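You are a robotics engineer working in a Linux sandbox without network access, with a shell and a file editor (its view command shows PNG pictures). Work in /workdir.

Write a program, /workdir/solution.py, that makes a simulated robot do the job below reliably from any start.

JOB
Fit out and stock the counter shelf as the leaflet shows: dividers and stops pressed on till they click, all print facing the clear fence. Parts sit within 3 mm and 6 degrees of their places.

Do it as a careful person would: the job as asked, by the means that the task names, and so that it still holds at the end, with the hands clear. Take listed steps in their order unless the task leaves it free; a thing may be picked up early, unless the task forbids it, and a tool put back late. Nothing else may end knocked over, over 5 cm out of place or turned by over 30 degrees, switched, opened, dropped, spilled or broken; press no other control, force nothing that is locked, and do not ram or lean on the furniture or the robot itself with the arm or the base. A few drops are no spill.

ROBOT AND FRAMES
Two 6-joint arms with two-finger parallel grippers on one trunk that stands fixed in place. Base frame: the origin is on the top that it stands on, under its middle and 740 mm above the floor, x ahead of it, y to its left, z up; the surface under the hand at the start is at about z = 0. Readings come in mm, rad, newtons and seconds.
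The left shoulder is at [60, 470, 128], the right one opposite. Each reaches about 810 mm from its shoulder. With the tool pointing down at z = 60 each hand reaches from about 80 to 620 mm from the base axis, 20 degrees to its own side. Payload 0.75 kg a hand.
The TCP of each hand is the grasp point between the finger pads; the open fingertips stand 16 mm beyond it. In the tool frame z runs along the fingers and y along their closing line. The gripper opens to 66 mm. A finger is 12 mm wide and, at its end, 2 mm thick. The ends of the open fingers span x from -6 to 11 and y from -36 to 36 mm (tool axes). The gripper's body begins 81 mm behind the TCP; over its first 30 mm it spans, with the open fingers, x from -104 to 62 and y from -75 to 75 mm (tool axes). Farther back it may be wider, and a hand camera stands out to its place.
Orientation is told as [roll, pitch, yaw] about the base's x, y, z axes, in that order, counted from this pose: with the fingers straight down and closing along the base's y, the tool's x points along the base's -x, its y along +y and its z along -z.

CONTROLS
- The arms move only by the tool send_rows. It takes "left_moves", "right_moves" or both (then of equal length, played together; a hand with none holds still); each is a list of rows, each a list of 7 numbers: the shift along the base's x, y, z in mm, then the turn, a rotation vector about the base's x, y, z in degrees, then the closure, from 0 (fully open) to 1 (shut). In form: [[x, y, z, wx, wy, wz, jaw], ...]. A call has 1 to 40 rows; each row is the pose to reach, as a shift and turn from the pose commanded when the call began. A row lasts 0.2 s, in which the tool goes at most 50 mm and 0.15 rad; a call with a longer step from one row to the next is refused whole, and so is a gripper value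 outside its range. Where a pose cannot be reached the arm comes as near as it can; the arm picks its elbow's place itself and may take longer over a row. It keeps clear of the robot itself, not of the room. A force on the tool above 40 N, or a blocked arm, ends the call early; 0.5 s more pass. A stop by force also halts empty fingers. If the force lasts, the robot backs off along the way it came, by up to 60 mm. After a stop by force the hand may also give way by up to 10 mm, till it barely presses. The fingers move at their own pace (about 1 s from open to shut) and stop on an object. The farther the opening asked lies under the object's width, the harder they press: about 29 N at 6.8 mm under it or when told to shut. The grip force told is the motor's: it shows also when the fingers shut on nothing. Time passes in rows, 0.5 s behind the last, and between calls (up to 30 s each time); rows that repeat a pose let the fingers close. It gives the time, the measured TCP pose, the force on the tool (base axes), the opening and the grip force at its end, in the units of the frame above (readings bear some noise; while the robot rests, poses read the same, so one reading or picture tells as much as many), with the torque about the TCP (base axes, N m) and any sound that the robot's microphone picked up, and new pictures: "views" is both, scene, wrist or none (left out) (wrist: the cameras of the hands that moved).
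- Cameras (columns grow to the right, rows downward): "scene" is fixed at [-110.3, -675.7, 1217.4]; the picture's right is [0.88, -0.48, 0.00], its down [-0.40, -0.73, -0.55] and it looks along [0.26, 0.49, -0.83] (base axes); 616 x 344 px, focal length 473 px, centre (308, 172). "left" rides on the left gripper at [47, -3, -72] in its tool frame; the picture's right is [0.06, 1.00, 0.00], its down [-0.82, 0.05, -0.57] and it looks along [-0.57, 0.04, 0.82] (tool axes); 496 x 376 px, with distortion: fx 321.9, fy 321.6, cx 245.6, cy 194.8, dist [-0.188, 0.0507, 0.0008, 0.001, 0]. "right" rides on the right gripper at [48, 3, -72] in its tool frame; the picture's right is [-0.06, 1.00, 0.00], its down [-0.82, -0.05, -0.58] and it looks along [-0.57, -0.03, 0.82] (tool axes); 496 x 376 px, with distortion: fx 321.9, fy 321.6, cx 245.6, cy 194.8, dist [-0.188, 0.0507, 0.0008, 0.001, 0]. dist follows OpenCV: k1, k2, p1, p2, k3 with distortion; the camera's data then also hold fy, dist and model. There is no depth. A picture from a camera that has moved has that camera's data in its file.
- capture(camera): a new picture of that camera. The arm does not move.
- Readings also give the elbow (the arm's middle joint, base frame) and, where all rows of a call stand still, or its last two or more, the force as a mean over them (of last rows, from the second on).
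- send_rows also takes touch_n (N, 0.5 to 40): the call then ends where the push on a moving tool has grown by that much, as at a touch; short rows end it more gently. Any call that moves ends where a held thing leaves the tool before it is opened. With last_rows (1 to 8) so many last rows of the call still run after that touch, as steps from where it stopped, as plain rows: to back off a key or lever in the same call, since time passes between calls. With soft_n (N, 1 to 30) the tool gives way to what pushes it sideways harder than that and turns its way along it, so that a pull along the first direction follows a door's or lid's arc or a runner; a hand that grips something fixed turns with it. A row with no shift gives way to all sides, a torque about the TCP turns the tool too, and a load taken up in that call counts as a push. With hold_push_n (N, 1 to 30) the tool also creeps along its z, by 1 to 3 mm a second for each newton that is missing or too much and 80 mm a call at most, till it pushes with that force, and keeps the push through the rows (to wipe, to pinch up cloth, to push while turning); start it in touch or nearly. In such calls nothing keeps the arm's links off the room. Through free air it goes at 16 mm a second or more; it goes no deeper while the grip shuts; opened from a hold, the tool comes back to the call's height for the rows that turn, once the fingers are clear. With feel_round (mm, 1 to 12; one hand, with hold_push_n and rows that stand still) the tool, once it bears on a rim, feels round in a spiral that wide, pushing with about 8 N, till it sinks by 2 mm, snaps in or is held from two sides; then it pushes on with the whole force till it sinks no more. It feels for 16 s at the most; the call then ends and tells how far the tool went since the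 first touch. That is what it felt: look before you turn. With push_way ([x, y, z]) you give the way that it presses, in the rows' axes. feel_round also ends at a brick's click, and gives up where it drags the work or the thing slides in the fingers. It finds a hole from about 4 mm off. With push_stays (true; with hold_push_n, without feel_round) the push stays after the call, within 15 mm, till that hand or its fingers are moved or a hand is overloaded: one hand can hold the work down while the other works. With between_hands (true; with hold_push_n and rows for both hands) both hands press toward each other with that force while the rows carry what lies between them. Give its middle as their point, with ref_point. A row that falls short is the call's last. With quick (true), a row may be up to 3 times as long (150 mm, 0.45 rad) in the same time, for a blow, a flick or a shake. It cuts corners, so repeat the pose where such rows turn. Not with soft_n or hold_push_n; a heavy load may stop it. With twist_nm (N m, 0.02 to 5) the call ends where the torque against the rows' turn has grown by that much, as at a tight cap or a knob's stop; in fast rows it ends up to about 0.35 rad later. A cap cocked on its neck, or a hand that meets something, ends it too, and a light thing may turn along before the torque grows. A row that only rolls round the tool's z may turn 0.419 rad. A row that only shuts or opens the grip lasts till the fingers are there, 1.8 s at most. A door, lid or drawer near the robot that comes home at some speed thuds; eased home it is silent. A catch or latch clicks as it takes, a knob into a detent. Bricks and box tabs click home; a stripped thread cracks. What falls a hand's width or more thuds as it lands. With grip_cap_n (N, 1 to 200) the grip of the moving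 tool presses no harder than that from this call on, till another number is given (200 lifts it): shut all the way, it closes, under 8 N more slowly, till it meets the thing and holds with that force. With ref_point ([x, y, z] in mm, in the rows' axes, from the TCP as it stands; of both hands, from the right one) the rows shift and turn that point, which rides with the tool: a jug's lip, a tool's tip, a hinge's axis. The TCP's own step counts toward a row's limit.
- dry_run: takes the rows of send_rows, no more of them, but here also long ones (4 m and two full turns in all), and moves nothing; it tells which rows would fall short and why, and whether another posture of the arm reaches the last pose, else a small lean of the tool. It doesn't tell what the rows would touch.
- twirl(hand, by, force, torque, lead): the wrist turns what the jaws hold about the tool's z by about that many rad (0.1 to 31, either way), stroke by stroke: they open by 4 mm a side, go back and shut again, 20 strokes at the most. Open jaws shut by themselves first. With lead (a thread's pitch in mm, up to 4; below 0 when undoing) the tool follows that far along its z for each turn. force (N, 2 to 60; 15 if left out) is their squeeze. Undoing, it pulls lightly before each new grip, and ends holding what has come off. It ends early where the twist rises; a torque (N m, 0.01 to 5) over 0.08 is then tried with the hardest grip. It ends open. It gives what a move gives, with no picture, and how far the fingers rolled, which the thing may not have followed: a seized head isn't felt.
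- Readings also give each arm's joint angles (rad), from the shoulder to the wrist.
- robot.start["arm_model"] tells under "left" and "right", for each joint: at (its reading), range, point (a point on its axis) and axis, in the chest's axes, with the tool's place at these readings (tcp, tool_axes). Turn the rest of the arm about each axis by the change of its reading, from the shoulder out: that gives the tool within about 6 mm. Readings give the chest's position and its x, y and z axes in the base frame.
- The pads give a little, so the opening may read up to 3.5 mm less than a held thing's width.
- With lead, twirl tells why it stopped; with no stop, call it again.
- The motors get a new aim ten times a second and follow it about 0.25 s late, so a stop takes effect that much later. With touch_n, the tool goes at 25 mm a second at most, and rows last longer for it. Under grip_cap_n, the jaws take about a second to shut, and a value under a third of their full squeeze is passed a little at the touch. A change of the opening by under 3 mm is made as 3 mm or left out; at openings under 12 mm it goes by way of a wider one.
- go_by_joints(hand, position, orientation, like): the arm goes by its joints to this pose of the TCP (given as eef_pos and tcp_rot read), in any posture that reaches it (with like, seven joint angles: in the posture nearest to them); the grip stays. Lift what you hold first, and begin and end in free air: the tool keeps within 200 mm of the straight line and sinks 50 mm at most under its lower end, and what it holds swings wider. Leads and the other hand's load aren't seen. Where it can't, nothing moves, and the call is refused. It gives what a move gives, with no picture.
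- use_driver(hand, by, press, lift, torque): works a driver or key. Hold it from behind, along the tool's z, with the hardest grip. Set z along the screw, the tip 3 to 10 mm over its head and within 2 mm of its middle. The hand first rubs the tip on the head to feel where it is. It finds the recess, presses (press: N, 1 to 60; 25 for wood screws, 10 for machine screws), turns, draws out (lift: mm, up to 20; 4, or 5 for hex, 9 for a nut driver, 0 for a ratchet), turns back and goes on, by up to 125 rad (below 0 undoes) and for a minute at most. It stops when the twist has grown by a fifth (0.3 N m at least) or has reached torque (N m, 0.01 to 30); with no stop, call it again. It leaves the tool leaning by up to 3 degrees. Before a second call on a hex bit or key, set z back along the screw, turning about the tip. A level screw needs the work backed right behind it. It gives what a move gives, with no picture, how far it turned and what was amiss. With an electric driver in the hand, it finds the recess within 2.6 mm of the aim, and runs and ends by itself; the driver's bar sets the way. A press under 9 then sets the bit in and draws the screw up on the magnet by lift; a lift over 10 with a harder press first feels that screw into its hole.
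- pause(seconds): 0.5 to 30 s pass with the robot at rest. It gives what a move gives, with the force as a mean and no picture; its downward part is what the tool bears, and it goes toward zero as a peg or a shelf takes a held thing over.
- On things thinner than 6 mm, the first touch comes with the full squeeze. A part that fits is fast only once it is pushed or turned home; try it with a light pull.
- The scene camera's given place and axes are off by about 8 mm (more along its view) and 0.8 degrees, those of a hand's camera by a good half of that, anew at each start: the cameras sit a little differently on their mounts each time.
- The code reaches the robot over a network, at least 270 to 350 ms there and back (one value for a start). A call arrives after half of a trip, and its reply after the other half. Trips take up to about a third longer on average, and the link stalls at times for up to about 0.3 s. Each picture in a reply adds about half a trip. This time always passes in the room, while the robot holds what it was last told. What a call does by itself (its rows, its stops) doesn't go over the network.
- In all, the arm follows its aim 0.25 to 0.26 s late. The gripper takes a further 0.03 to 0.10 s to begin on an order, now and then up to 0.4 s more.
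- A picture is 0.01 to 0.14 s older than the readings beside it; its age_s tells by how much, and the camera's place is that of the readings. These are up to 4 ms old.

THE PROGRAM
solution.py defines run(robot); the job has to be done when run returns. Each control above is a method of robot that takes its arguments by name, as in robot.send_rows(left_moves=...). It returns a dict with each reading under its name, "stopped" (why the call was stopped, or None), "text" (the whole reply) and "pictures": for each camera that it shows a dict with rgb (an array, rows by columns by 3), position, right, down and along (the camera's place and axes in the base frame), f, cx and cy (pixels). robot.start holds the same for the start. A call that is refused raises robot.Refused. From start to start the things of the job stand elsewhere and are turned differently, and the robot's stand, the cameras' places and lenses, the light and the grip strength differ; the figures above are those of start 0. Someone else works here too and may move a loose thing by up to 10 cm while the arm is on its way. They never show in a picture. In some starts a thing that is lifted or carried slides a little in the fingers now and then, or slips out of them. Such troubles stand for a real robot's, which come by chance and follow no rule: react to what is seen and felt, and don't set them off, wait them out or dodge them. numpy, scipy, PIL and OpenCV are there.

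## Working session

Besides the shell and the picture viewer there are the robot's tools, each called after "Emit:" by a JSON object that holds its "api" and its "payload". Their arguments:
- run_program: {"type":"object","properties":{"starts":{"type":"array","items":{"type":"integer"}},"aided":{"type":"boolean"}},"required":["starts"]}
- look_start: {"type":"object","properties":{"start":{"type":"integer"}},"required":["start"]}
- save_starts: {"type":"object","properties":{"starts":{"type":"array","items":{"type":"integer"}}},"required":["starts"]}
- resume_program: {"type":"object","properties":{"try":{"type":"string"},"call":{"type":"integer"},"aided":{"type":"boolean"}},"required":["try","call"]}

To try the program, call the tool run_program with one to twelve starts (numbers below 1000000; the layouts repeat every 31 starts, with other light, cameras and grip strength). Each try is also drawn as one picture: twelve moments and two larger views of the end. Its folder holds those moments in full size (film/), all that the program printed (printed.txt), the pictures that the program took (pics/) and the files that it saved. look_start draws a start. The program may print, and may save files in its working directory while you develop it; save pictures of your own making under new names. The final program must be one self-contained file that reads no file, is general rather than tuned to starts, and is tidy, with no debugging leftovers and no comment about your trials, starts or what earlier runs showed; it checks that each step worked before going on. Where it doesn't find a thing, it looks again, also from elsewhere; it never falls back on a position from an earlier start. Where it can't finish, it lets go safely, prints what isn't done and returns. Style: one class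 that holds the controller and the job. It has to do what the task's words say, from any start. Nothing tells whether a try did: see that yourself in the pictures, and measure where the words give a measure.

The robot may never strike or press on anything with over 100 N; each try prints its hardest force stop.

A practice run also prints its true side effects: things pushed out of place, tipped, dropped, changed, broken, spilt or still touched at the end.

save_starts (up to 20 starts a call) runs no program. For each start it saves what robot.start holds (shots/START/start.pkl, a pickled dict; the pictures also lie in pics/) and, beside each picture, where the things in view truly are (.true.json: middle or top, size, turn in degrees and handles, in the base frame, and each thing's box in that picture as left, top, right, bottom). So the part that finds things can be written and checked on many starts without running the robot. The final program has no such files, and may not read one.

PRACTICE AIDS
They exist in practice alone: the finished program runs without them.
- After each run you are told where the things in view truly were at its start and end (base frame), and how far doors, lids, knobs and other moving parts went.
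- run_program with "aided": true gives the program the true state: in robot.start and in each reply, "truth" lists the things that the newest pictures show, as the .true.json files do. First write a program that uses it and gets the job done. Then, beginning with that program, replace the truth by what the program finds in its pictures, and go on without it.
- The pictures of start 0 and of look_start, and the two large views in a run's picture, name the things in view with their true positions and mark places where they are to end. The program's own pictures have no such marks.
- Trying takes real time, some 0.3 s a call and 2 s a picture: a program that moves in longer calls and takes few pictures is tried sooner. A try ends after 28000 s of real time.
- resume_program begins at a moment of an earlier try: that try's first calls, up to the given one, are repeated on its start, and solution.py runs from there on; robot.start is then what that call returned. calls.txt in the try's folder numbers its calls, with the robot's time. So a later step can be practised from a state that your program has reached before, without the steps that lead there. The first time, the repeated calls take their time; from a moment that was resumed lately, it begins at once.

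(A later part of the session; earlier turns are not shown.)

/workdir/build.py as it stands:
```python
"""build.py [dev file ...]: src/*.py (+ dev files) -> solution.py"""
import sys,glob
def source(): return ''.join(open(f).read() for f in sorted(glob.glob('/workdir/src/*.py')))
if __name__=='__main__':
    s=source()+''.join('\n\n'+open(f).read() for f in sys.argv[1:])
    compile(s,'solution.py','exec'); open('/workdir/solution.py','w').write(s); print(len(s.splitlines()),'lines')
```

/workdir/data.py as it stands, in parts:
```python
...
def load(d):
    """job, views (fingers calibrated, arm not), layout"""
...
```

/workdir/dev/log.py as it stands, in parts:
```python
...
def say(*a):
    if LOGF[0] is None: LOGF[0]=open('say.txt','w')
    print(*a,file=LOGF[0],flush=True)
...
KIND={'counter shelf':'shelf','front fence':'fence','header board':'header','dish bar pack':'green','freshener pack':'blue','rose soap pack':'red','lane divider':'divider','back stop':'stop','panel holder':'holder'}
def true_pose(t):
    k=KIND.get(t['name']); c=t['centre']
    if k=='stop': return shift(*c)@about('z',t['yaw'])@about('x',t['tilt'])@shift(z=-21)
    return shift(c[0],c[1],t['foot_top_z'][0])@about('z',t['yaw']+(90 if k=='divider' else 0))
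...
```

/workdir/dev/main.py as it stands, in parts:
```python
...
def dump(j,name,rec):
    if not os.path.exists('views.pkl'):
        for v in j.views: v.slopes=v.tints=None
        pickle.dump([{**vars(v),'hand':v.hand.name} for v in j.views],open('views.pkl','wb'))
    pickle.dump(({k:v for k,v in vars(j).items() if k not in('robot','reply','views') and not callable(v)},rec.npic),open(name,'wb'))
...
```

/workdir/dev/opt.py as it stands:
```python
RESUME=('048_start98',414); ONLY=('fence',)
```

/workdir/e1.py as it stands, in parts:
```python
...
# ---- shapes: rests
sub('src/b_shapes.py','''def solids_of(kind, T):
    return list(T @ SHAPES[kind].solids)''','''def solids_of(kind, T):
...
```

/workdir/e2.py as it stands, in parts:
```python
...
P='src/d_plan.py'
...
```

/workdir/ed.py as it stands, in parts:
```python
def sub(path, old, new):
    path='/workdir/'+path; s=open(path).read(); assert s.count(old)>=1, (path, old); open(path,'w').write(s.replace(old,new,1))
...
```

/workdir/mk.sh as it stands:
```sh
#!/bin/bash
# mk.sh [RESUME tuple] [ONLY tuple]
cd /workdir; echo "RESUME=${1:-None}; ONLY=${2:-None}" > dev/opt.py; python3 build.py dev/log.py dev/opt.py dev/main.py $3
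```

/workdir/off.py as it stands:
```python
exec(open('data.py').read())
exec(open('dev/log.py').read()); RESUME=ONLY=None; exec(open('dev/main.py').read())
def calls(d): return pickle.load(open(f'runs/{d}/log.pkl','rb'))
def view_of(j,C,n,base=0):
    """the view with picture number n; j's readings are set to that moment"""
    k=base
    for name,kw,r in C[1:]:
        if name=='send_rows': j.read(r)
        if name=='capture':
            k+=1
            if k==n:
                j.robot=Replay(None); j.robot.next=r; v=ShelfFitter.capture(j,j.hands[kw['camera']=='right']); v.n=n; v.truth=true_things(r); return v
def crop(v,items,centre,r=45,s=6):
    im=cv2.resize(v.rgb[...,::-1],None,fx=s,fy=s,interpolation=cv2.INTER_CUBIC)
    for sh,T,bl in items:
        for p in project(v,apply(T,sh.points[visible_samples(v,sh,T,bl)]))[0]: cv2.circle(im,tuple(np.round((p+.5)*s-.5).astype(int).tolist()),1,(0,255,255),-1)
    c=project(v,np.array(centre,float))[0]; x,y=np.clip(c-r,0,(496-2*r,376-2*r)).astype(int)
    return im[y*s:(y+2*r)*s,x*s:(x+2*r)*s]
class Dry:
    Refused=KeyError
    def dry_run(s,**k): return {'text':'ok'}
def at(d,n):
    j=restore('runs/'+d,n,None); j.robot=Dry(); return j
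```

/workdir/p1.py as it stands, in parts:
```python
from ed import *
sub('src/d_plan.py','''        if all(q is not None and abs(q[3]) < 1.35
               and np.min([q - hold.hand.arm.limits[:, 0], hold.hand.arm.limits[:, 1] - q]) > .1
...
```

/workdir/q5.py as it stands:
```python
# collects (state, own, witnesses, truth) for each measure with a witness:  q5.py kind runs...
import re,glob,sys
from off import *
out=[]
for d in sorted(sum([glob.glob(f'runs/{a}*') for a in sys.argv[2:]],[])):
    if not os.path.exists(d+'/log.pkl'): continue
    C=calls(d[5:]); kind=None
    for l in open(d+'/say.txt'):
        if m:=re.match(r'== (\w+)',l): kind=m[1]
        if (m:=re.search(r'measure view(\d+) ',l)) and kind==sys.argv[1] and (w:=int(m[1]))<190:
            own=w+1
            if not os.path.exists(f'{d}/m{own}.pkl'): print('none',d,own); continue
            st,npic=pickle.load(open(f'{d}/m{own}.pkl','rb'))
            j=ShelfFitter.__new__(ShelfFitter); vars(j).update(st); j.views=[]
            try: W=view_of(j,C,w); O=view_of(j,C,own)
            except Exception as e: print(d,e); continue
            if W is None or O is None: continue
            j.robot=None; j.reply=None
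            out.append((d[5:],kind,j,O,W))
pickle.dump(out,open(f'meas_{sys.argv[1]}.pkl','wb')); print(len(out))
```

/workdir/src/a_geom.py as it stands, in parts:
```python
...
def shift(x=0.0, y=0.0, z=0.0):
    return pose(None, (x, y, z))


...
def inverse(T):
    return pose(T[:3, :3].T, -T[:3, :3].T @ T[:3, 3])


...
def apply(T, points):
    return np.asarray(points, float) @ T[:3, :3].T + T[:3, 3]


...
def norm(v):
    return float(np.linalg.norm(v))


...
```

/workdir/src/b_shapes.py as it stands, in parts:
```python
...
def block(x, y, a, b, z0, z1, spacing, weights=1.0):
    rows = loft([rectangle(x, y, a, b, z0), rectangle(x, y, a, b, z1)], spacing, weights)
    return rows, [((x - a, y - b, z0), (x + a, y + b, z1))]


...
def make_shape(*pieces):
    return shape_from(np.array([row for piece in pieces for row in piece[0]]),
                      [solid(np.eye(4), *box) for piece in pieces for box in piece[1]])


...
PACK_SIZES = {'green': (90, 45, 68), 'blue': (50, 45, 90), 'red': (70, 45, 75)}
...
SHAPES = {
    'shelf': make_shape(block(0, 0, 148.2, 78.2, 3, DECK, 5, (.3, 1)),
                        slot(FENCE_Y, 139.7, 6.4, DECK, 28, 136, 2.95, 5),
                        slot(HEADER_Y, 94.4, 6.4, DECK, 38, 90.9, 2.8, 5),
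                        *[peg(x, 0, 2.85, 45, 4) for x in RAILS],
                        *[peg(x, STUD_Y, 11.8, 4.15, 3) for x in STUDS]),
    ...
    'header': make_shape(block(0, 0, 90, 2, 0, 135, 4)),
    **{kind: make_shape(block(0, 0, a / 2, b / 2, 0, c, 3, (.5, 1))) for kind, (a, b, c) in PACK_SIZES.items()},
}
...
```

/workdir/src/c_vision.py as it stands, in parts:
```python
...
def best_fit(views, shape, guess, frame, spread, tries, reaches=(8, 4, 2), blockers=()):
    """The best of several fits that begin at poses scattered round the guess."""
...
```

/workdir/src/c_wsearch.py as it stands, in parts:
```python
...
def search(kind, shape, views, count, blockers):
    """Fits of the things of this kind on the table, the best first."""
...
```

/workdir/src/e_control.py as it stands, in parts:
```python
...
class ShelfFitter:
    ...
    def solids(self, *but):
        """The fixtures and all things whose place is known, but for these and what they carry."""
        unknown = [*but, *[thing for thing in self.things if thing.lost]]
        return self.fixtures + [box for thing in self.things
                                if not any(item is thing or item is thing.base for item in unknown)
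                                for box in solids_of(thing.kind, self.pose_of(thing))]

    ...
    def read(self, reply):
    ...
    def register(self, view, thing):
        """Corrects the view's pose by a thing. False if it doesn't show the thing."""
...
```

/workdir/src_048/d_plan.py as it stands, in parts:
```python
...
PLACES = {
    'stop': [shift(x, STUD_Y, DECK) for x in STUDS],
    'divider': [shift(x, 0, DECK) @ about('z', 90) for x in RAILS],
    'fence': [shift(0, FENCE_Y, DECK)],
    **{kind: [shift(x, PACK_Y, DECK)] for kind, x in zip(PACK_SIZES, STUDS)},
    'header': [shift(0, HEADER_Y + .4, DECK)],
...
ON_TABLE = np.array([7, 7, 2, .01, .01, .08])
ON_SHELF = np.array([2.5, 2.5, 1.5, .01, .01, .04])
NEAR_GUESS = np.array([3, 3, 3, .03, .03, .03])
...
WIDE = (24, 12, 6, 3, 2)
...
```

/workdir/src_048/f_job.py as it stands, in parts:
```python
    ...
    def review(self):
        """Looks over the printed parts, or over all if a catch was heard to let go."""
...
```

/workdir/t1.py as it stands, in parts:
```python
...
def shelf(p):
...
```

```bash
cd /workdir && cat > s6.py <<'EOF'
import re
from off import *
out=[]
for d in sorted(sum([glob.glob(f'runs/{a}*') for a in ('044','045','046','047','048')],[])):
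    L=open(d+'/say.txt').read()
    m=re.search(r'== header #(\d+)',L)
    if not m or not os.path.exists(d+'/log.pkl'): continue
    k=L.rfind('review()',0,m.start()); 
    if k<0: continue
    C=calls(d[5:]); j=at(d[5:],int(m[1]))
    for kind,n in re.findall(r'refit (\w+) v(\d+)',L[k:m.start()]):
        v=view_of(j,C,int(n)); th=[t for t in j.things if t.kind==kind][0]
        S=[t for t in v.truth if t['name']=='counter shelf']; P=[t for t in v.truth if KIND.get(t['name'])==kind]
        if not S or not P or any(o[0]==d and o[1]==kind for o in out): continue
        if not j.register(v,j.shelf): continue
        t=apply(inverse(true_pose(S[0])),P[0]['centre'])
        v.truth=None; v.hand=Record(table=v.hand.table)
        out.append((d,kind,v,j.shelf.pose,j.solids(th),t))
pickle.dump(out,open('rev.pkl','wb')); print(len(out))
EOF
python3 s6.py; cat > s7.py <<'EOF'
from off import *
np.set_printoptions(precision=2,suppress=True,formatter={'float':lambda x:f'{x:5.2f}'})
R=pickle.load(open('rev.pkl','rb'))
for name,spread,dz,da in (('now',ON_SHELF,0,0),('z.25',(2.5,2.5,.25,.01,.01,.04),0,0),('z.25 tilt',(2.5,2.5,.25,.002,.002,.04),0,0),('top-.6',(2.5,2.5,.25,.002,.002,.04),.6,0),('top-.6 sides-.3',(2.5,2.5,.25,.002,.002,.04),.6,.3),('top-1',(2.5,2.5,.25,.002,.002,.04),1,.15),('free top-.6 sides-.3',ON_SHELF,.6,.3)):
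    E={}
    for d,kind,v,S,bl,t in R:
        a,b,c=PACK_SIZES[kind]; sh=make_shape(block(0,0,a/2-da,b/2-da,0,c-dz,3,(.5,1)))
        T=S@PLACES[kind][0]; f=best_fit([v],sh,T,T@shift(*sh.middle),np.array(spread),8,WIDE,bl)
        e=apply(inverse(S)@f.pose,SHAPES[kind].middle); E.setdefault(kind,[]).append(np.r_[e[:2]-t[:2],e[2]-18-c/2,f.score])
    print(name.ljust(22),' | '.join(f'{k} {np.mean(e,0)} sd {np.std(e,0)[:2]} max {np.linalg.norm(np.array(e)[:,:2],axis=1).max():.1f}' for k,e in E.items()))
EOF
python3 s7.py
```

```text
134Traceback (most recent call last):
  File "/workdir/s7.py", line 7, in <module>
    a,b,c=PACK_SIZES[kind]; sh=make_shape(block(0,0,a/2-da,b/2-da,0,c-dz,3,(.5,1)))
          ~~~~~~~~~~^^^^^^
KeyError: 'fence'
```

```bash
cd /workdir && sed -i "s/^R=pickle.load(open('rev.pkl','rb'))/R=[r for r in pickle.load(open('rev.pkl','rb')) if r[1] in PACK_SIZES]/" s7.py && python3 s7.py
```

```text
now                    green [-0.20 -0.44 -0.82  0.86] sd [ 0.56  0.57] max 1.6 | blue [-0.20 -1.11 -1.14  0.85] sd [ 0.62  0.79] max 2.9 | red [ 0.40 -0.59 -0.91  0.87] sd [ 0.50  0.78] max 2.7
z.25                   green [-0.29 -0.02 -0.27  0.84] sd [ 0.51  0.54] max 1.4 | blue [-0.09 -0.22 -0.33  0.80] sd [ 0.43  0.46] max 1.6 | red [ 0.38  0.07 -0.25  0.84] sd [ 0.49  0.63] max 2.5
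z.25 tilt              green [-0.28 -0.21 -0.32  0.82] sd [ 0.49  0.52] max 1.4 | blue [-0.08 -0.31 -0.34  0.79] sd [ 0.46  0.44] max 1.6 | red [ 0.40 -0.10 -0.27  0.82] sd [ 0.51  0.65] max 2.6
top-.6                 green [-0.26 -0.53 -0.10  0.85] sd [ 0.50  0.56] max 1.9 | blue [-0.16 -0.82 -0.19  0.83] sd [ 0.53  0.49] max 2.3 | red [ 0.37 -0.60 -0.13  0.85] sd [ 0.50  0.63] max 2.5
top-.6 sides-.3        green [-0.31 -0.11  0.24  0.84] sd [ 0.44  0.50] max 1.3 | blue [-0.07 -0.20  0.21  0.83] sd [ 0.44  0.37] max 1.3 | red [ 0.32 -0.12  0.24  0.84] sd [ 0.45  0.54] max 1.5
top-1                  green [-0.27 -0.55  0.21  0.85] sd [ 0.51  0.55] max 1.8 | blue [-0.15 -0.81  0.13  0.84] sd [ 0.52  0.47] max 2.2 | red [ 0.32 -0.64  0.18  0.85] sd [ 0.51  0.60] max 2.4
free top-.6 sides-.3   green [-0.37  0.28  0.70  0.87] sd [ 0.48  0.65] max 1.7 | blue [-0.03  0.24  0.77  0.85] sd [ 0.46  0.47] max 1.3 | red [ 0.37  0.44  0.83  0.87] sd [ 0.47  0.72] max 2.8
```

```bash
cd /workdir && python3 - <<'EOF'
s=open('s7.py').read()
i=s.index("for name,spread"); k=s.index("\n",i)
s=s[:i]+"for name,spread,dz,da in [(f'{z} {dz} {da}',(2.5,2.5,z,.01,.01,.04),dz,da) for dz,da in ((.3,.25),(.3,.2),(.0,.25)) for z in (.3,.6,1.5)]:"+s[k:]
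open('s7.py','w').write(s)
EOF
python3 s7.py > o0.txt & (python3 q5.py red 046 047 048; python3 q5.py green 046 047 048;) ; wait; cat o0.txt
cat > pk.py <<'EOF'
for kind,(a,b,c) in PACK_SIZES.items(): SHAPES[kind]=make_shape(block(0,0,a/2-.25,b/2-.25,0,c-.3,3,(.5,1)))
EOF
(python3 q6.py red 0 "1"; python3 q6.py red 0 "exec(open('pk.py').read())") > o0.txt & (python3 q6.py green 0 "1"; python3 q6.py green 0 "exec(open('pk.py').read())") >o1.txt; wait; cat o0.txt o1.txt
```

```text
48
39
0.3 0.3 0.25           green [-0.31  0.08  0.10  0.86] sd [ 0.44  0.53] max 1.3 | blue [-0.08 -0.12  0.08  0.85] sd [ 0.41  0.36] max 1.3 | red [ 0.35  0.08  0.13  0.87] sd [ 0.43  0.59] max 1.7
0.6 0.3 0.25           green [-0.32  0.13  0.18  0.86] sd [ 0.44  0.57] max 1.4 | blue [-0.08 -0.05  0.17  0.85] sd [ 0.43  0.41] max 1.3 | red [ 0.36  0.18  0.24  0.87] sd [ 0.43  0.64] max 2.1
1.5 0.3 0.25           green [-0.33  0.16  0.25  0.86] sd [ 0.45  0.61] max 1.6 | blue [-0.07 -0.01  0.25  0.85] sd [ 0.44  0.46] max 1.4 | red [ 0.38  0.28  0.35  0.87] sd [ 0.46  0.74] max 2.8
0.3 0.3 0.2            green [-0.30  0.02  0.04  0.86] sd [ 0.44  0.52] max 1.4 | blue [-0.10 -0.22 -0.01  0.85] sd [ 0.42  0.38] max 1.4 | red [ 0.35  0.00  0.05  0.87] sd [ 0.42  0.58] max 1.6
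0.6 0.3 0.2            green [-0.31  0.03  0.06  0.86] sd [ 0.43  0.54] max 1.4 | blue [-0.10 -0.24  0.00  0.85] sd [ 0.43  0.42] max 1.6 | red [ 0.37  0.05  0.10  0.87] sd [ 0.43  0.66] max 2.1
1.5 0.3 0.2            green [-0.31  0.04  0.09  0.87] sd [ 0.43  0.57] max 1.5 | blue [-0.10 -0.24  0.02  0.85] sd [ 0.45  0.47] max 1.7 | red [ 0.39  0.09  0.15  0.87] sd [ 0.45  0.73] max 2.6
0.3 0.0 0.25           green [-0.33  0.24 -0.02  0.86] sd [ 0.47  0.59] max 1.5 | blue [-0.06  0.09 -0.04  0.85] sd [ 0.41  0.37] max 1.0 | red [ 0.36  0.28  0.01  0.87] sd [ 0.43  0.61] max 2.0
0.6 0.0 0.25           green [-0.33  0.21 -0.03  0.86] sd [ 0.46  0.60] max 1.5 | blue [-0.07  0.04 -0.04  0.85] sd [ 0.42  0.41] max 1.2 | red [ 0.37  0.28  0.04  0.87] sd [ 0.45  0.69] max 2.6
1.5 0.0 0.25           green [-0.34  0.19 -0.02  0.87] sd [ 0.45  0.62] max 1.6 | blue [-0.07  0.02 -0.03  0.85] sd [ 0.44  0.46] max 1.3 | red [ 0.39  0.30  0.07  0.87] sd [ 0.46  0.75] max 2.9
median [  0.1   0.1  -0.2] rms [0.79, 0.89, 0.57] big 2 48
median [  0.1   0.1   0.1] rms [0.77, 1.08, 0.49] big 2 48
median [ -0.1  -0.0  -0.2] rms [0.45, 0.68, 0.36] big 0 39
median [ -0.3   0.1   0.2] rms [0.5, 0.64, 0.45] big 0 39
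```

```bash
cd /workdir && python3 q6.py red 0 > o0.txt & python3 - <<'EOF'
from ed import *
sub('src/b_shapes.py',"""    **{kind: make_shape(block(0, 0, a / 2, b / 2, 0, c, 3, (.5, 1))) for kind, (a, b, c) in PACK_SIZES.items()},""",
"""    **{kind: make_shape(block(0, 0, a / 2 - .22, b / 2 - .22, 0, c - .3, 3, (.5, 1)))
       for kind, (a, b, c) in PACK_SIZES.items()},""") if __import__('time').sleep(5) is None else 0
sub('src/d_plan.py',"ON_SHELF = np.array([2.5, 2.5, 1.5,","ON_SHELF = np.array([2.5, 2.5, .5,")
EOF
cd /workdir; python3 q6.py red 0 > o1.txt; wait; cat o0.txt o1.txt; grep -n -A28 "== red" runs/047_start106/say.txt | cut -c1-150 | grep -v register | tail -24
```

```text
047_start101 125 before [ -0.7   0.1  -0.3] after [ -3.9  -0.9   0.6] rot [ -0.8  -1.2  -1.0] z 76
047_start103 125 before [ -0.6   4.3  -2.4] after [ -0.6   2.2  -0.2] rot [  1.2  -0.1  -0.2] z 81
047_start106 125 before [  0.2  -0.9  -0.2] after [  0.4  -3.1  -0.4] rot [ -0.2  -0.8   0.0] z 78
048_start112 132 before [  0.4  -0.9  -0.5] after [ -2.0  -1.6   0.4] rot [ -0.1  -1.5  -1.0] z 56
median [  0.1   0.1  -0.2] rms [0.79, 0.89, 0.57] big 2 48
046_start95 134 before [  0.0  -0.2   0.3] after [ -0.7   1.3   4.3] rot [ -0.4  -0.1   0.9] z 79
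047_start101 125 before [ -0.7   0.1  -0.4] after [ -4.0  -0.9   0.7] rot [ -0.5  -1.1  -1.0] z 76
median [  0.1   0.1   0.1] rms [0.76, 0.62, 0.74] big 1 48
282-    refit red v120r 0.94/149 [ 0.6  0.5 -0.1] [-0.   0.  -0.3]  alt[0.94, 0.81]
283-    refit red v121r 0.80/189 [-0.9  0.9 -1.4] [ 0.4 -0.8 -1.8]  alt[0.8, 0.58]
284-plan(red) -> way(0.0 rightg(x0 c0.0) > rightg(x0 c0.0))
285-pick_up(right red g(x0 c0.0)) #655 t1051 r706
286-  refit red v122r 0.93/112 [ 2.8 -1.1  2.2] [-0.5  0.7  1.8] 
287-  refit red v123r 0.93/118 [-0.3 -0.2  0.1] [-0.   0.1  0.1] 
288-insert(right [ 89 -33  18]) #666 t1076 r712
289-  refit shelf v124r 0.80/86 [-0.2 -0.1 -0.1] [-0.3  0.3 -0.2] 
290-  refit red v124r 0.89/118 [ 0.5 -0.3  0.6] [-0.3 -0.1 -0. ] 
291-  measure None [ 89.3 -29.6 118.9] [-0.9 -0.9 -0.1] true [ 89.2 -28.4 119. ] yaw 0 tilt 2
292-  glide 1 [ 2.1  1.5 24.7] yaw 0.00 F [1.5 1.3 0. ]
294-  refit shelf v125l 0.76/1415 [0.1 1.8 1.1] [0.6 0.2 0.4] 
296-  refit red v126r 0.83/257 [-0.  -0.  -0.1] [-0.1  0.  -0. ] 
297-  measure view125 [ 90.7 -34.3  78.6] [-0.2 -0.8  0. ] true [ 90.4 -31.2  79. ] yaw 0 tilt 1
298-    glide 1 [-1.8 -0.6 14.7] yaw 0.13 F [ 0.6  1.  -0.5]
299-    settle 8 [ 0.5  1.6 13.6] yaw -0.10 F [-0.6  1.6 -1. ]
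300-    glide 1 [ 0.4 -0.3 10.3] yaw 0.11 F [0.1 0.6 7.9]
301-    press (7, 0) [ 0.5 -0.1 10.2] yaw 0.17 F [1.3 2.8 8.9]
302-    press (7, 2) [ 0.4 -0.3 10.3] yaw 0.28 F [-0.8  1.5  6.5]
303-    press (7, 3.5) [ 0.7 -5.3  3.1] yaw 0.31 F [ 0.3  2.6 -1. ]
304-  enter(right [ 89 -33  18] 0) -> True
305-    glide 1 [ 1.2 -1.5 -0.5] yaw -0.16 F [1.6 0.9 9.2]
306-    settle 8 [ 0.8 -0.1 -0.6] yaw -0.05 F [ 0.3 -6.   7.6]
307-  push_home(right [ 89 -33  18] view125) -> True
```

```bash
cd /workdir && rm -f meas_*.pkl rev.pkl; ./mk.sh None None
```

```text
2481 lines
```

Emit:
{"api": "run_program", "payload": {"starts": [117,118,119,120,121,122,123,124,125,126,127,129], "aided": true}}

```text
start 117: the program ran to its end; ended at 1501 s after 785 calls; force stops 0; side effects: none; picture: runs/051_start117/film.png
truly, at the start (base frame, mm): counter shelf middle [260.0, -50.0, 19.0], turned -90.0 degrees; front fence middle [407.0, -268.0, 25.0], turned -81.0 degrees; header board middle [454.0, -261.0, 76.0], turned -81.0 degrees; dish bar pack middle [21.0, -132.0, 34.0], turned -118.0 degrees; freshener pack middle [331.0, -354.0, 45.0], turned 87.0 degrees; rose soap pack middle [258.0, -442.0, 38.0], turned -3.0 degrees; lane divider middle [151.0, 143.0, 28.0], turned -106.0 degrees; lane divider middle [207.0, 204.0, 28.0], turned -92.0 degrees; lane divider middle [309.0, 247.0, 28.0], turned -91.0 degrees; lane divider middle [299.0, 169.0, 28.0], turned -95.0 degrees; back stop middle [445.0, -46.0, 6.0], turned 136.0 degrees; back stop middle [414.0, 258.0, 6.0], turned -1.0 degrees; back stop middle [399.0, 85.0, 6.0], turned 17.0 degrees; panel holder middle [431.0, -265.0, 13.0], turned -81.0 degrees; counter shelf leaflet middle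 [618.0, 42.0, 133.0], turned -90.0 degrees; figure one tile middle [345.0, 491.0, 35.0], turned -90.0 degrees
truly, at the end (base frame, mm): counter shelf middle [260.0, -50.0, 19.0], turned -90.0 degrees; front fence middle [196.0, -50.0, 35.0], turned -90.0 degrees; header board middle [326.0, -50.0, 86.0], turned -90.0 degrees; dish bar pack middle [227.0, 29.0, 52.0], turned -90.0 degrees; freshener pack middle [228.0, -59.0, 63.0], turned -90.0 degrees; rose soap pack middle [227.0, -138.0, 56.0], turned -90.0 degrees; lane divider middle [260.0, -26.0, 46.0], turned 90.0 degrees; lane divider middle [260.0, 83.0, 46.0], turned 90.0 degrees; lane divider middle [260.0, -183.0, 46.0], turned -90.0 degrees; lane divider middle [260.0, -94.0, 46.0], turned 90.0 degrees; back stop middle [261.0, 29.0, 39.0], turned -90.0 degrees; figure three tile middle [345.0, 443.0, 35.0], turned -90.0 degrees; figure holder middle [310.0, 515.0, 8.0], turned -90.0 degrees; panel holder middle [429.0, -263.0, 13.0], turned -81.0 degrees
Trouble: the green is not where it was.
The shelf is fitted out and stocked.

start 118: the program ran to its end; ended at 1398 s after 771 calls; force stops 0; side effects: none; picture: runs/051_start118/film.png
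truly, at the start (base frame, mm): counter shelf middle [310.0, -100.0, 19.0], turned -90.0 degrees; front fence middle [475.0, -332.0, 25.0], turned -92.0 degrees; header board middle [523.0, -334.0, 76.0], turned -92.0 degrees; dish bar pack middle [115.0, -185.0, 34.0], turned 62.0 degrees; freshener pack middle [167.0, -320.0, 45.0], turned 151.0 degrees; rose soap pack middle [336.0, -375.0, 38.0], turned 39.0 degrees; lane divider middle [386.0, 79.0, 28.0], turned -93.0 degrees; lane divider middle [183.0, 158.0, 28.0], turned -90.0 degrees; lane divider middle [350.0, 140.0, 28.0], turned -82.0 degrees; lane divider middle [224.0, 224.0, 28.0], turned -83.0 degrees; back stop middle [164.0, 286.0, 6.0], turned -92.0 degrees; back stop middle [142.0, -86.0, 6.0], turned -81.0 degrees; back stop middle [333.0, 315.0, 6.0], turned 13.0 degrees; figure three tile middle [395.0, 393.0, 35.0], turned -90.0 degrees; counter shelf leaflet middle [634.0, 45.0, 133.0], turned -89.0 degrees; figure four tile middle [325.0, 417.0, 35.0], turned -90.0 degrees
truly, at the end (base frame, mm): counter shelf middle [310.0, -100.0, 19.0], turned -90.0 degrees; front fence middle [246.0, -100.0, 35.0], turned -90.0 degrees; header board middle [376.0, -100.0, 86.0], turned -90.0 degrees; dish bar pack middle [277.0, -21.0, 52.0], turned -90.0 degrees; freshener pack middle [278.0, -110.0, 63.0], turned -90.0 degrees; rose soap pack middle [277.0, -189.0, 56.0], turned -90.0 degrees; lane divider middle [310.0, -144.0, 46.0], turned 90.0 degrees; lane divider middle [310.0, 33.0, 46.0], turned -90.0 degrees; lane divider middle [310.0, -233.0, 46.0], turned -90.0 degrees; lane divider middle [310.0, -76.0, 46.0], turned 90.0 degrees; back stop middle [311.0, -21.0, 39.0], turned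 -90.0 degrees; rupee tile middle [325.0, 513.0, 35.0], turned -90.0 degrees; figure five tile middle [325.0, 465.0, 35.0], turned -90.0 degrees; figure seven tile middle [395.0, 537.0, 35.0], turned -90.0 degrees; figure nine tile middle [395.0, 489.0, 35.0], turned -90.0 degrees; figure one tile middle [395.0, 441.0, 35.0], turned -90.0 degrees
Trouble: the left hand has not got through.
The shelf is fitted out and stocked.

start 119: the program ran to its end; ended at 1385 s after 805 calls; force stops 0; side effects: none; picture: runs/051_start119/film.png
truly, at the start (base frame, mm): counter shelf middle [213.0, -37.0, 19.0], turned -69.0 degrees; front fence middle [417.0, -248.0, 25.0], turned -94.0 degrees; header board middle [465.0, -251.0, 76.0], turned -94.0 degrees; dish bar pack middle [285.0, -290.0, 34.0], turned -120.0 degrees; freshener pack middle [213.0, -451.0, 45.0], turned -105.0 degrees; rose soap pack middle [137.0, -267.0, 38.0], turned 174.0 degrees; lane divider middle [218.0, 159.0, 28.0], turned -82.0 degrees; lane divider middle [364.0, 202.0, 28.0], turned -56.0 degrees; lane divider middle [212.0, 211.0, 28.0], turned -89.0 degrees; lane divider middle [363.0, 310.0, 28.0], turned -89.0 degrees; back stop middle [431.0, -56.0, 6.0], turned -74.0 degrees; back stop middle [255.0, 358.0, 6.0], turned -59.0 degrees; back stop middle [412.0, 52.0, 6.0], turned 58.0 degrees; panel holder middle [441.0, -249.0, 13.0], turned -94.0 degrees; counter shelf leaflet middle [603.0, 70.0, 133.0], turned -90.0 degrees; figure three tile middle [345.0, 443.0, 35.0], turned -90.0 degrees
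truly, at the end (base frame, mm): counter shelf middle [213.0, -37.0, 19.0], turned -69.0 degrees; front fence middle [153.0, -60.0, 35.0], turned -69.0 degrees; header board middle [275.0, -13.0, 86.0], turned -69.0 degrees; dish bar pack middle [154.0, 25.0, 52.0], turned -68.0 degrees; freshener pack middle [187.0, -58.0, 63.0], turned -69.0 degrees; rose soap pack middle [216.0, -130.0, 56.0], turned -69.0 degrees; lane divider middle [204.0, -14.0, 46.0], turned -68.0 degrees; lane divider middle [164.0, 87.0, 46.0], turned -69.0 degrees; lane divider middle [262.0, -161.0, 46.0], turned -69.0 degrees; lane divider middle [229.0, -78.0, 46.0], turned -69.0 degrees; back stop middle [185.0, 36.0, 39.0], turned -69.0 degrees; back stop middle [217.0, -46.0, 39.0], turned -69.0 degrees; figure nine tile middle [345.0, 539.0, 35.0], turned -90.0 degrees; figure one tile middle [345.0, 491.0, 35.0], turned -90.0 degrees; figure five tile middle [275.0, 515.0, 35.0], turned -90.0 degrees; rupee tile middle [275.0, 563.0, 35.0], turned -90.0 degrees
The shelf is fitted out and stocked.

start 120: the program ran to its end; ended at 1427 s after 816 calls; force stops 0; side effects: none; picture: runs/051_start120/film.png
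truly, at the start (base frame, mm): counter shelf middle [310.0, -100.0, 19.0], turned -90.0 degrees; front fence middle [457.0, -249.0, 25.0], turned -89.0 degrees; header board middle [505.0, -248.0, 76.0], turned -89.0 degrees; dish bar pack middle [278.0, -311.0, 34.0], turned -172.0 degrees; freshener pack middle [150.0, -249.0, 45.0], turned -161.0 degrees; rose soap pack middle [215.0, -398.0, 38.0], turned 116.0 degrees; lane divider middle [222.0, 90.0, 28.0], turned -87.0 degrees; lane divider middle [391.0, 98.0, 28.0], turned -101.0 degrees; lane divider middle [312.0, 164.0, 28.0], turned -67.0 degrees; lane divider middle [177.0, 245.0, 28.0], turned -82.0 degrees; back stop middle [435.0, 40.0, 6.0], turned 81.0 degrees; back stop middle [155.0, -4.0, 6.0], turned 11.0 degrees; back stop middle [416.0, 206.0, 6.0], turned 26.0 degrees; panel holder middle [481.0, -249.0, 13.0], turned -89.0 degrees; figure three tile middle [395.0, 393.0, 35.0], turned -90.0 degrees; figure four tile middle [325.0, 417.0, 35.0], turned -90.0 degrees
truly, at the end (base frame, mm): counter shelf middle [310.0, -100.0, 19.0], turned -90.0 degrees; front fence middle [246.0, -100.0, 35.0], turned -90.0 degrees; header board middle [376.0, -101.0, 86.0], turned -90.0 degrees; dish bar pack middle [278.0, -21.0, 52.0], turned -90.0 degrees; freshener pack middle [278.0, -110.0, 63.0], turned -90.0 degrees; rose soap pack middle [278.0, -188.0, 56.0], turned -90.0 degrees; lane divider middle [310.0, -76.0, 46.0], turned 90.0 degrees; lane divider middle [310.0, -144.0, 46.0], turned 90.0 degrees; lane divider middle [310.0, -233.0, 46.0], turned -90.0 degrees; lane divider middle [310.0, 33.0, 46.0], turned -90.0 degrees; back stop middle [311.0, -21.0, 39.0], turned -91.0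 degrees; rupee tile middle [325.0, 513.0, 35.0], turned -90.0 degrees; figure five tile middle [325.0, 465.0, 35.0], turned -90.0 degrees; figure seven tile middle [395.0, 537.0, 35.0], turned -90.0 degrees; figure nine tile middle [395.0, 489.0, 35.0], turned -90.0 degrees; figure four tile middle [325.0, 417.0, 35.0], turned -90.0 degrees
The shelf is fitted out and stocked.

start 121: the program ran to its end; ended at 1474 s after 868 calls; force stops 0; side effects: none; picture: runs/051_start121/film.png
truly, at the start (base frame, mm): counter shelf middle [236.0, -50.0, 19.0], turned -12.0 degrees; front fence middle [454.0, -246.0, 25.0], turned -88.0 degrees; header board middle [502.0, -245.0, 76.0], turned -88.0 degrees; dish bar pack middle [293.0, -414.0, 34.0], turned -110.0 degrees; freshener pack middle [462.0, 31.0, 45.0], turned -51.0 degrees; rose soap pack middle [320.0, -263.0, 38.0], turned 36.0 degrees; lane divider middle [252.0, 106.0, 28.0], turned -65.0 degrees; lane divider middle [283.0, 198.0, 28.0], turned -80.0 degrees; lane divider middle [420.0, 242.0, 28.0], turned -82.0 degrees; lane divider middle [201.0, 301.0, 28.0], turned -76.0 degrees; back stop middle [453.0, 182.0, 6.0], turned 153.0 degrees; back stop middle [396.0, 312.0, 6.0], turned 102.0 degrees; back stop middle [309.0, 326.0, 6.0], turned -99.0 degrees; panel holder middle [478.0, -245.0, 13.0], turned -88.0 degrees; figure three tile middle [395.0, 443.0, 35.0], turned -90.0 degrees; counter shelf leaflet middle [653.0, 85.0, 133.0], turned -95.0 degrees
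truly, at the end (base frame, mm): counter shelf middle [277.0, -39.0, 19.0], turned -13.0 degrees; front fence middle [264.0, -102.0, 35.0], turned 167.0 degrees; header board middle [292.0, 25.0, 86.0], turned -13.0 degrees; dish bar pack middle [194.0, -54.0, 52.0], turned -13.0 degrees; freshener pack middle [279.0, -73.0, 63.0], turned -13.0 degrees; rose soap pack middle [357.0, -91.0, 56.0], turned -13.0 degrees; lane divider middle [148.0, -10.0, 46.0], turned -13.0 degrees; lane divider middle [407.0, -69.0, 46.0], turned 168.0 degrees; lane divider middle [254.0, -34.0, 46.0], turned -13.0 degrees; back stop middle [364.0, -58.0, 39.0], turned -13.0 degrees; figure five tile middle [325.0, 515.0, 35.0], turned -90.0 degrees; figure four tile middle [325.0, 467.0, 35.0], turned -90.0 degrees; rupee tile middle [325.0, 563.0, 35.0], turned -90.0 degrees; figure one tile middle [395.0, 491.0, 35.0], turned -90.0 degrees; figure nine tile middle [395.0, 539.0, 35.0], turned -90.0 degrees; figure three tile middle [395.0, 443.0, 35.0], turned -90.0 degrees
The shelf is fitted out and stocked.

start 122: the program ran to its end; ended at 1488 s after 925 calls; force stops 1, the hardest at 55 N; side effects: none; picture: runs/051_start122/film.png
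truly, at the start (base frame, mm): counter shelf middle [255.0, 9.0, 19.0], turned 75.0 degrees; front fence middle [402.0, -154.0, 25.0], turned -90.0 degrees; header board middle [450.0, -154.0, 76.0], turned -90.0 degrees; dish bar pack middle [1.0, -147.0, 34.0], turned 22.0 degrees; freshener pack middle [298.0, -330.0, 45.0], turned -107.0 degrees; rose soap pack middle [254.0, -230.0, 38.0], turned 71.0 degrees; lane divider middle [266.0, 255.0, 28.0], turned -90.0 degrees; lane divider middle [133.0, 281.0, 28.0], turned -84.0 degrees; lane divider middle [279.0, 334.0, 28.0], turned -104.0 degrees; lane divider middle [308.0, 404.0, 28.0], turned -87.0 degrees; back stop middle [176.0, 227.0, 6.0], turned -169.0 degrees; back stop middle [215.0, 398.0, 6.0], turned 81.0 degrees; back stop middle [478.0, 386.0, 6.0], turned -136.0 degrees; figure three tile middle [345.0, 543.0, 35.0], turned -90.0 degrees; figure four tile middle [275.0, 567.0, 35.0], turned -90.0 degrees; panel holder middle [426.0, -154.0, 13.0], turned -90.0 degrees
truly, at the end (base frame, mm): counter shelf middle [255.0, 9.0, 19.0], turned 75.0 degrees; front fence middle [316.0, -8.0, 35.0], turned -105.0 degrees; header board middle [192.0, 26.0, 86.0], turned 75.0 degrees; dish bar pack middle [266.0, -75.0, 52.0], turned 75.0 degrees; freshener pack middle [289.0, 9.0, 63.0], turned 74.0 degrees; rose soap pack middle [310.0, 85.0, 56.0], turned 75.0 degrees; lane divider middle [220.0, -120.0, 46.0], turned -105.0 degrees; lane divider middle [248.0, -15.0, 46.0], turned 75.0 degrees; lane divider middle [290.0, 137.0, 46.0], turned -105.0 degrees; lane divider middle [267.0, 51.0, 46.0], turned 75.0 degrees; back stop middle [233.0, -67.0, 39.0], turned 76.0 degrees; back stop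 middle [257.0, 18.0, 39.0], turned 76.0 degrees; figure three tile middle [345.0, 543.0, 35.0], turned -90.0 degrees; figure four tile middle [275.0, 567.0, 35.0], turned -90.0 degrees; figure one tile middle [345.0, 591.0, 35.0], turned -90.0 degrees; figure five tile middle [275.0, 615.0, 35.0], turned -90.0 degrees
Trouble: the fingers missed the fence.
Trouble: the left hand has not got through.
The shelf is fitted out and stocked.

start 123: the program ran to its end; ended at 1664 s after 961 calls; force stops 0; side effects: none; picture: runs/051_start123/film.png
truly, at the start (base frame, mm): counter shelf middle [225.0, 56.0, 19.0], turned -142.0 degrees; front fence middle [459.0, -162.0, 25.0], turned -94.0 degrees; header board middle [507.0, -165.0, 76.0], turned -94.0 degrees; dish bar pack middle [387.0, -253.0, 34.0], turned -74.0 degrees; freshener pack middle [243.0, -255.0, 45.0], turned -29.0 degrees; rose soap pack middle [176.0, -356.0, 38.0], turned -148.0 degrees; lane divider middle [341.0, 239.0, 28.0], turned -87.0 degrees; lane divider middle [306.0, 287.0, 28.0], turned -102.0 degrees; lane divider middle [341.0, 335.0, 28.0], turned -93.0 degrees; lane divider middle [289.0, 421.0, 28.0], turned -122.0 degrees; back stop middle [133.0, 328.0, 6.0], turned 73.0 degrees; back stop middle [492.0, 156.0, 6.0], turned -32.0 degrees; back stop middle [183.0, 255.0, 6.0], turned -104.0 degrees; figure three tile middle [395.0, 543.0, 35.0], turned -90.0 degrees; panel holder middle [483.0, -163.0, 13.0], turned -94.0 degrees; figure four tile middle [325.0, 567.0, 35.0], turned -90.0 degrees
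truly, at the end (base frame, mm): counter shelf middle [225.0, 56.0, 19.0], turned -142.0 degrees; front fence middle [186.0, 107.0, 35.0], turned -142.0 degrees; header board middle [267.0, 2.0, 86.0], turned -142.0 degrees; dish bar pack middle [267.0, 130.0, 52.0], turned -142.0 degrees; freshener pack middle [197.0, 75.0, 63.0], turned -142.0 degrees; rose soap pack middle [135.0, 26.0, 56.0], turned -142.0 degrees; lane divider middle [120.0, -26.0, 46.0], turned 38.0 degrees; lane divider middle [330.0, 137.0, 46.0], turned 38.0 degrees; lane divider middle [190.0, 29.0, 46.0], turned 38.0 degrees; lane divider middle [244.0, 71.0, 46.0], turned -142.0 degrees; back stop middle [155.0, 1.0, 39.0], turned -142.0 degrees; figure four tile middle [325.0, 567.0, 35.0], turned -90.0 degrees; figure three tile middle [395.0, 543.0, 35.0], turned -90.0 degrees; figure five tile middle [325.0, 615.0, 35.0], turned -90.0 degrees; figure one tile middle [395.0, 591.0, 35.0], turned -90.0 degrees; figure nine tile middle [395.0, 639.0, 35.0], turned -90.0 degrees
Trouble: the right hand has not got through.
Trouble: the green is not where it was.
The shelf is fitted out and stocked.

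start 124: the program ran to its end; ended at 1354 s after 775 calls; force stops 0; side effects: none; picture: runs/051_start124/film.png
truly, at the start (base frame, mm): counter shelf middle [260.0, -50.0, 19.0], turned -90.0 degrees; front fence middle [407.0, -239.0, 25.0], turned -90.0 degrees; header board middle [455.0, -239.0, 76.0], turned -90.0 degrees; dish bar pack middle [192.0, -293.0, 34.0], turned -169.0 degrees; freshener pack middle [212.0, -371.0, 45.0], turned 14.0 degrees; rose soap pack middle [554.0, -263.0, 38.0], turned 72.0 degrees; lane divider middle [239.0, 160.0, 28.0], turned -88.0 degrees; lane divider middle [186.0, 199.0, 28.0], turned -84.0 degrees; lane divider middle [222.0, 258.0, 28.0], turned -93.0 degrees; lane divider middle [192.0, 328.0, 28.0], turned -96.0 degrees; back stop middle [117.0, 92.0, 6.0], turned -137.0 degrees; back stop middle [328.0, 119.0, 7.0], turned 0.0 degrees; back stop middle [387.0, 283.0, 6.0], turned -18.0 degrees; figure three tile middle [345.0, 443.0, 35.0], turned -90.0 degrees; counter shelf leaflet middle [597.0, 58.0, 133.0], turned -90.0 degrees; figure four tile middle [275.0, 467.0, 35.0], turned -90.0 degrees
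truly, at the end (base frame, mm): counter shelf middle [260.0, -50.0, 19.0], turned -90.0 degrees; front fence middle [196.0, -50.0, 35.0], turned -90.0 degrees; header board middle [326.0, -50.0, 86.0], turned -90.0 degrees; dish bar pack middle [227.0, 29.0, 52.0], turned -90.0 degrees; freshener pack middle [227.0, -59.0, 63.0], turned -90.0 degrees; rose soap pack middle [226.0, -140.0, 56.0], turned -90.0 degrees; lane divider middle [260.0, -94.0, 46.0], turned 90.0 degrees; lane divider middle [260.0, 83.0, 46.0], turned -90.0 degrees; lane divider middle [260.0, -183.0, 46.0], turned 90.0 degrees; lane divider middle [260.0, -26.0, 46.0], turned 90.0 degrees; back stop middle [261.0, 29.0, 39.0], turned -90.0 degrees; figure nine tile middle [345.0, 539.0, 35.0], turned -90.0 degrees; figure one tile middle [345.0, 491.0, 35.0], turned -90.0 degrees; figure five tile middle [275.0, 515.0, 35.0], turned -90.0 degrees; rupee tile middle [275.0, 563.0, 35.0], turned -90.0 degrees; figure four tile middle [275.0, 467.0, 35.0], turned -90.0 degrees
Trouble: the right hand has not got through.
The shelf is fitted out and stocked.

start 125: the program ran to its end; ended at 1501 s after 981 calls; force stops 1, the hardest at 41 N; side effects: none; picture: runs/051_start125/film.png
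truly, at the start (base frame, mm): counter shelf middle [289.0, -5.0, 19.0], turned 87.0 degrees; front fence middle [460.0, -142.0, 25.0], turned -89.0 degrees; header board middle [508.0, -142.0, 76.0], turned -89.0 degrees; dish bar pack middle [43.0, -153.0, 34.0], turned 173.0 degrees; freshener pack middle [310.0, -240.0, 45.0], turned -66.0 degrees; rose soap pack middle [153.0, -308.0, 38.0], turned 97.0 degrees; lane divider middle [362.0, 202.0, 28.0], turned -106.0 degrees; lane divider middle [284.0, 254.0, 28.0], turned -93.0 degrees; lane divider middle [295.0, 305.0, 28.0], turned -94.0 degrees; lane divider middle [289.0, 360.0, 28.0], turned -104.0 degrees; back stop middle [112.0, 105.0, 6.0], turned -43.0 degrees; back stop middle [490.0, 306.0, 6.0], turned -57.0 degrees; back stop middle [195.0, 440.0, 6.0], turned -44.0 degrees; figure three tile middle [395.0, 493.0, 35.0], turned -90.0 degrees; figure four tile middle [325.0, 517.0, 35.0], turned -90.0 degrees; figure one tile middle [395.0, 541.0, 35.0], turned -90.0 degrees
truly, at the end (base frame, mm): counter shelf middle [289.0, -5.0, 19.0], turned 87.0 degrees; front fence middle [353.0, -9.0, 35.0], turned -93.0 degrees; header board middle [223.0, -2.0, 86.0], turned 87.0 degrees; dish bar pack middle [318.0, -85.0, 52.0], turned 87.0 degrees; freshener pack middle [322.0, 3.0, 63.0], turned 87.0 degrees; rose soap pack middle [325.0, 82.0, 56.0], turned 88.0 degrees; lane divider middle [282.0, -138.0, 46.0], turned -93.0 degrees; lane divider middle [296.0, 128.0, 46.0], turned -93.0 degrees; lane divider middle [288.0, -29.0, 46.0], turned -93.0 degrees; lane divider middle [291.0, 39.0, 46.0], turned -93.0 degrees; back stop middle [293.0, 83.0, 39.0], turned 87.0 degrees; back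 stop middle [284.0, -83.0, 39.0], turned 87.0 degrees; back stop middle [289.0, 5.0, 39.0], turned 88.0 degrees; figure four tile middle [325.0, 517.0, 35.0], turned -90.0 degrees; figure five tile middle [325.0, 566.0, 35.0], turned -90.0 degrees; figure three tile middle [395.0, 493.0, 35.0], turned -90.0 degrees
Trouble: the fingers missed the stop.
The shelf is fitted out and stocked.

start 126: the program ran to its end; ended at 1490 s after 884 calls; force stops 0; side effects: none; picture: runs/051_start126/film.png
truly, at the start (base frame, mm): counter shelf middle [141.0, -244.0, 19.0], turned 126.0 degrees; front fence middle [410.0, -440.0, 25.0], turned -90.0 degrees; header board middle [458.0, -440.0, 76.0], turned -90.0 degrees; dish bar pack middle [564.0, -466.0, 34.0], turned 36.0 degrees; freshener pack middle [288.0, -473.0, 45.0], turned 51.0 degrees; rose soap pack middle [194.0, -598.0, 38.0], turned 4.0 degrees; lane divider middle [193.0, -34.0, 28.0], turned -89.0 degrees; lane divider middle [249.0, 5.0, 28.0], turned -97.0 degrees; lane divider middle [286.0, 47.0, 28.0], turned -96.0 degrees; lane divider middle [269.0, 123.0, 28.0], turned -107.0 degrees; back stop middle [334.0, -54.0, 6.0], turned -159.0 degrees; back stop middle [410.0, -229.0, 6.0], turned 75.0 degrees; back stop middle [426.0, -133.0, 6.0], turned 108.0 degrees; top bar middle [435.0, 355.0, 13.0], turned -90.0 degrees; offer sign leaflet middle [604.0, 510.0, 133.0], turned -90.0 degrees; figure one tile middle [345.0, 291.0, 35.0], turned -90.0 degrees
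truly, at the end (base frame, mm): counter shelf middle [141.0, -244.0, 19.0], turned 126.0 degrees; front fence middle [193.0, -207.0, 35.0], turned -54.0 degrees; header board middle [87.0, -282.0, 86.0], turned 126.0 degrees; dish bar pack middle [214.0, -289.0, 52.0], turned 125.0 degrees; freshener pack middle [161.0, -217.0, 63.0], turned 125.0 degrees; rose soap pack middle [115.0, -154.0, 56.0], turned 125.0 degrees; lane divider middle [63.0, -136.0, 46.0], turned -54.0 degrees; lane divider middle [115.0, -208.0, 46.0], turned 126.0 degrees; lane divider middle [218.0, -352.0, 46.0], turned 126.0 degrees; lane divider middle [155.0, -264.0, 46.0], turned -54.0 degrees; panel holder middle [433.0, -440.0, 13.0], turned -90.0 degrees; figure five tile middle [275.0, 315.0, 35.0], turned -90.0 degrees; offer sign leaflet middle [604.0, 510.0, 133.0], turned -90.0 degrees; figure one tile middle [345.0, 291.0, 35.0], turned -90.0 degrees; top bar middle [435.0, 355.0, 13.0], turned -90.0 degrees; figure holder middle [310.0, 315.0, 8.0], turned -90.0 degrees
Trouble: the right hand has not got through.
The shelf is fitted out and stocked.

start 127: the program ran to its end; ended at 1458 s after 765 calls; force stops 0; side effects: none; picture: runs/051_start127/film.png
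truly, at the start (base frame, mm): counter shelf middle [215.0, -2.0, 19.0], turned 106.0 degrees; front fence middle [463.0, -203.0, 25.0], turned -91.0 degrees; header board middle [511.0, -204.0, 76.0], turned -91.0 degrees; dish bar pack middle [350.0, -260.0, 34.0], turned -67.0 degrees; freshener pack middle [232.0, -332.0, 45.0], turned 79.0 degrees; rose soap pack middle [144.0, -255.0, 38.0], turned -106.0 degrees; lane divider middle [201.0, 193.0, 28.0], turned -79.0 degrees; lane divider middle [352.0, 216.0, 28.0], turned -110.0 degrees; lane divider middle [172.0, 242.0, 28.0], turned -98.0 degrees; lane divider middle [232.0, 335.0, 28.0], turned -77.0 degrees; back stop middle [442.0, 329.0, 6.0], turned -147.0 degrees; back stop middle [420.0, 90.0, 6.0], turned 14.0 degrees; back stop middle [405.0, -67.0, 6.0], turned -159.0 degrees; panel holder middle [487.0, -203.0, 13.0], turned -91.0 degrees; counter shelf leaflet middle [648.0, 137.0, 133.0], turned -89.0 degrees; figure three tile middle [395.0, 493.0, 35.0], turned -90.0 degrees
truly, at the end (base frame, mm): counter shelf middle [215.0, -2.0, 19.0], turned 106.0 degrees; front fence middle [277.0, 15.0, 35.0], turned -74.0 degrees; header board middle [151.0, -19.0, 86.0], turned 106.0 degrees; dish bar pack middle [268.0, -69.0, 52.0], turned 106.0 degrees; freshener pack middle [244.0, 16.0, 63.0], turned 105.0 degrees; rose soap pack middle [222.0, 92.0, 56.0], turned 106.0 degrees; lane divider middle [251.0, -130.0, 46.0], turned 106.0 degrees; lane divider middle [179.0, 126.0, 46.0], turned -75.0 degrees; lane divider middle [203.0, 41.0, 46.0], turned -74.0 degrees; lane divider middle [222.0, -25.0, 46.0], turned 106.0 degrees; back stop middle [236.0, -78.0, 39.0], turned 105.0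 degrees; back stop middle [212.0, 7.0, 39.0], turned 106.0 degrees; back stop middle [190.0, 83.0, 39.0], turned -75.0 degrees; figure four tile middle [325.0, 517.0, 35.0], turned -90.0 degrees; figure five tile middle [325.0, 565.0, 35.0], turned -90.0 degrees; figure one tile middle [395.0, 541.0, 35.0], turned -90.0 degrees
The shelf is fitted out and stocked.

start 129: the program ran to its end; ended at 540 s after 273 calls; force stops 0; side effects: none; picture: runs/051_start129/film.png
truly, at the start (base frame, mm): counter shelf middle [217.0, -178.0, 19.0], turned -144.0 degrees; front fence middle [428.0, -311.0, 25.0], turned -92.0 degrees; header board middle [476.0, -313.0, 76.0], turned -92.0 degrees; dish bar pack middle [341.0, -405.0, 34.0], turned 71.0 degrees; freshener pack middle [201.0, -405.0, 45.0], turned 14.0 degrees; rose soap pack middle [337.0, -614.0, 38.0], turned -142.0 degrees; lane divider middle [294.0, 8.0, 28.0], turned -88.0 degrees; lane divider middle [286.0, 48.0, 28.0], turned -96.0 degrees; lane divider middle [282.0, 102.0, 28.0], turned -92.0 degrees; lane divider middle [228.0, 145.0, 28.0], turned -104.0 degrees; back stop middle [426.0, 180.0, 6.0], turned -30.0 degrees; back stop middle [437.0, -95.0, 6.0], turned 40.0 degrees; back stop middle [423.0, 78.0, 6.0], turned -90.0 degrees; panel holder middle [452.0, -312.0, 13.0], turned -92.0 degrees; figure three tile middle [395.0, 293.0, 35.0], turned -90.0 degrees; figure one tile middle [395.0, 341.0, 35.0], turned -90.0 degrees
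truly, at the end (base frame, mm): counter shelf middle [217.0, -178.0, 19.0], turned -144.0 degrees; front fence middle [428.0, -311.0, 25.0], turned -92.0 degrees; header board middle [476.0, -313.0, 76.0], turned -92.0 degrees; dish bar pack middle [341.0, -405.0, 34.0], turned 71.0 degrees; freshener pack middle [201.0, -405.0, 45.0], turned 14.0 degrees; rose soap pack middle [337.0, -614.0, 38.0], turned -142.0 degrees; lane divider middle [294.0, 8.0, 28.0], turned -88.0 degrees; lane divider middle [286.0, 48.0, 28.0], turned -96.0 degrees; lane divider middle [282.0, 102.0, 28.0], turned -92.0 degrees; lane divider middle [228.0, 145.0, 28.0], turned -104.0 degrees; back stop middle [275.0, 268.0, 6.0], turned -1.0 degrees; back stop middle [437.0, -95.0, 6.0], turned 40.0 degrees; back stop middle [423.0, 78.0, 6.0], turned -90.0 degrees; figure seven tile middle [395.0, 437.0, 35.0], turned -90.0 degrees; rupee tile middle [325.0, 413.0, 35.0], turned -90.0 degrees; figure nine tile middle [395.0, 389.0, 35.0], turned -90.0 degrees
Trouble: the fingers missed the stop.
Trouble: the fingers missed the stop.
Trouble: the fingers missed the stop.
Trouble: the fingers missed the stop.
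Trouble: the fingers missed the stop.
Trouble: the fingers missed the stop.
Trouble: the fingers missed the stop.
Trouble: the fingers missed the stop.
Trouble: the fingers missed the stop.
Trouble: the fingers missed the stop.
Trouble: the fingers missed the stop.
Trouble: the fingers missed the stop.
Not done: 3 x stop, 4 x divider, 1 x fence, 1 x green, 1 x blue, 1 x red, 1 x header.
```

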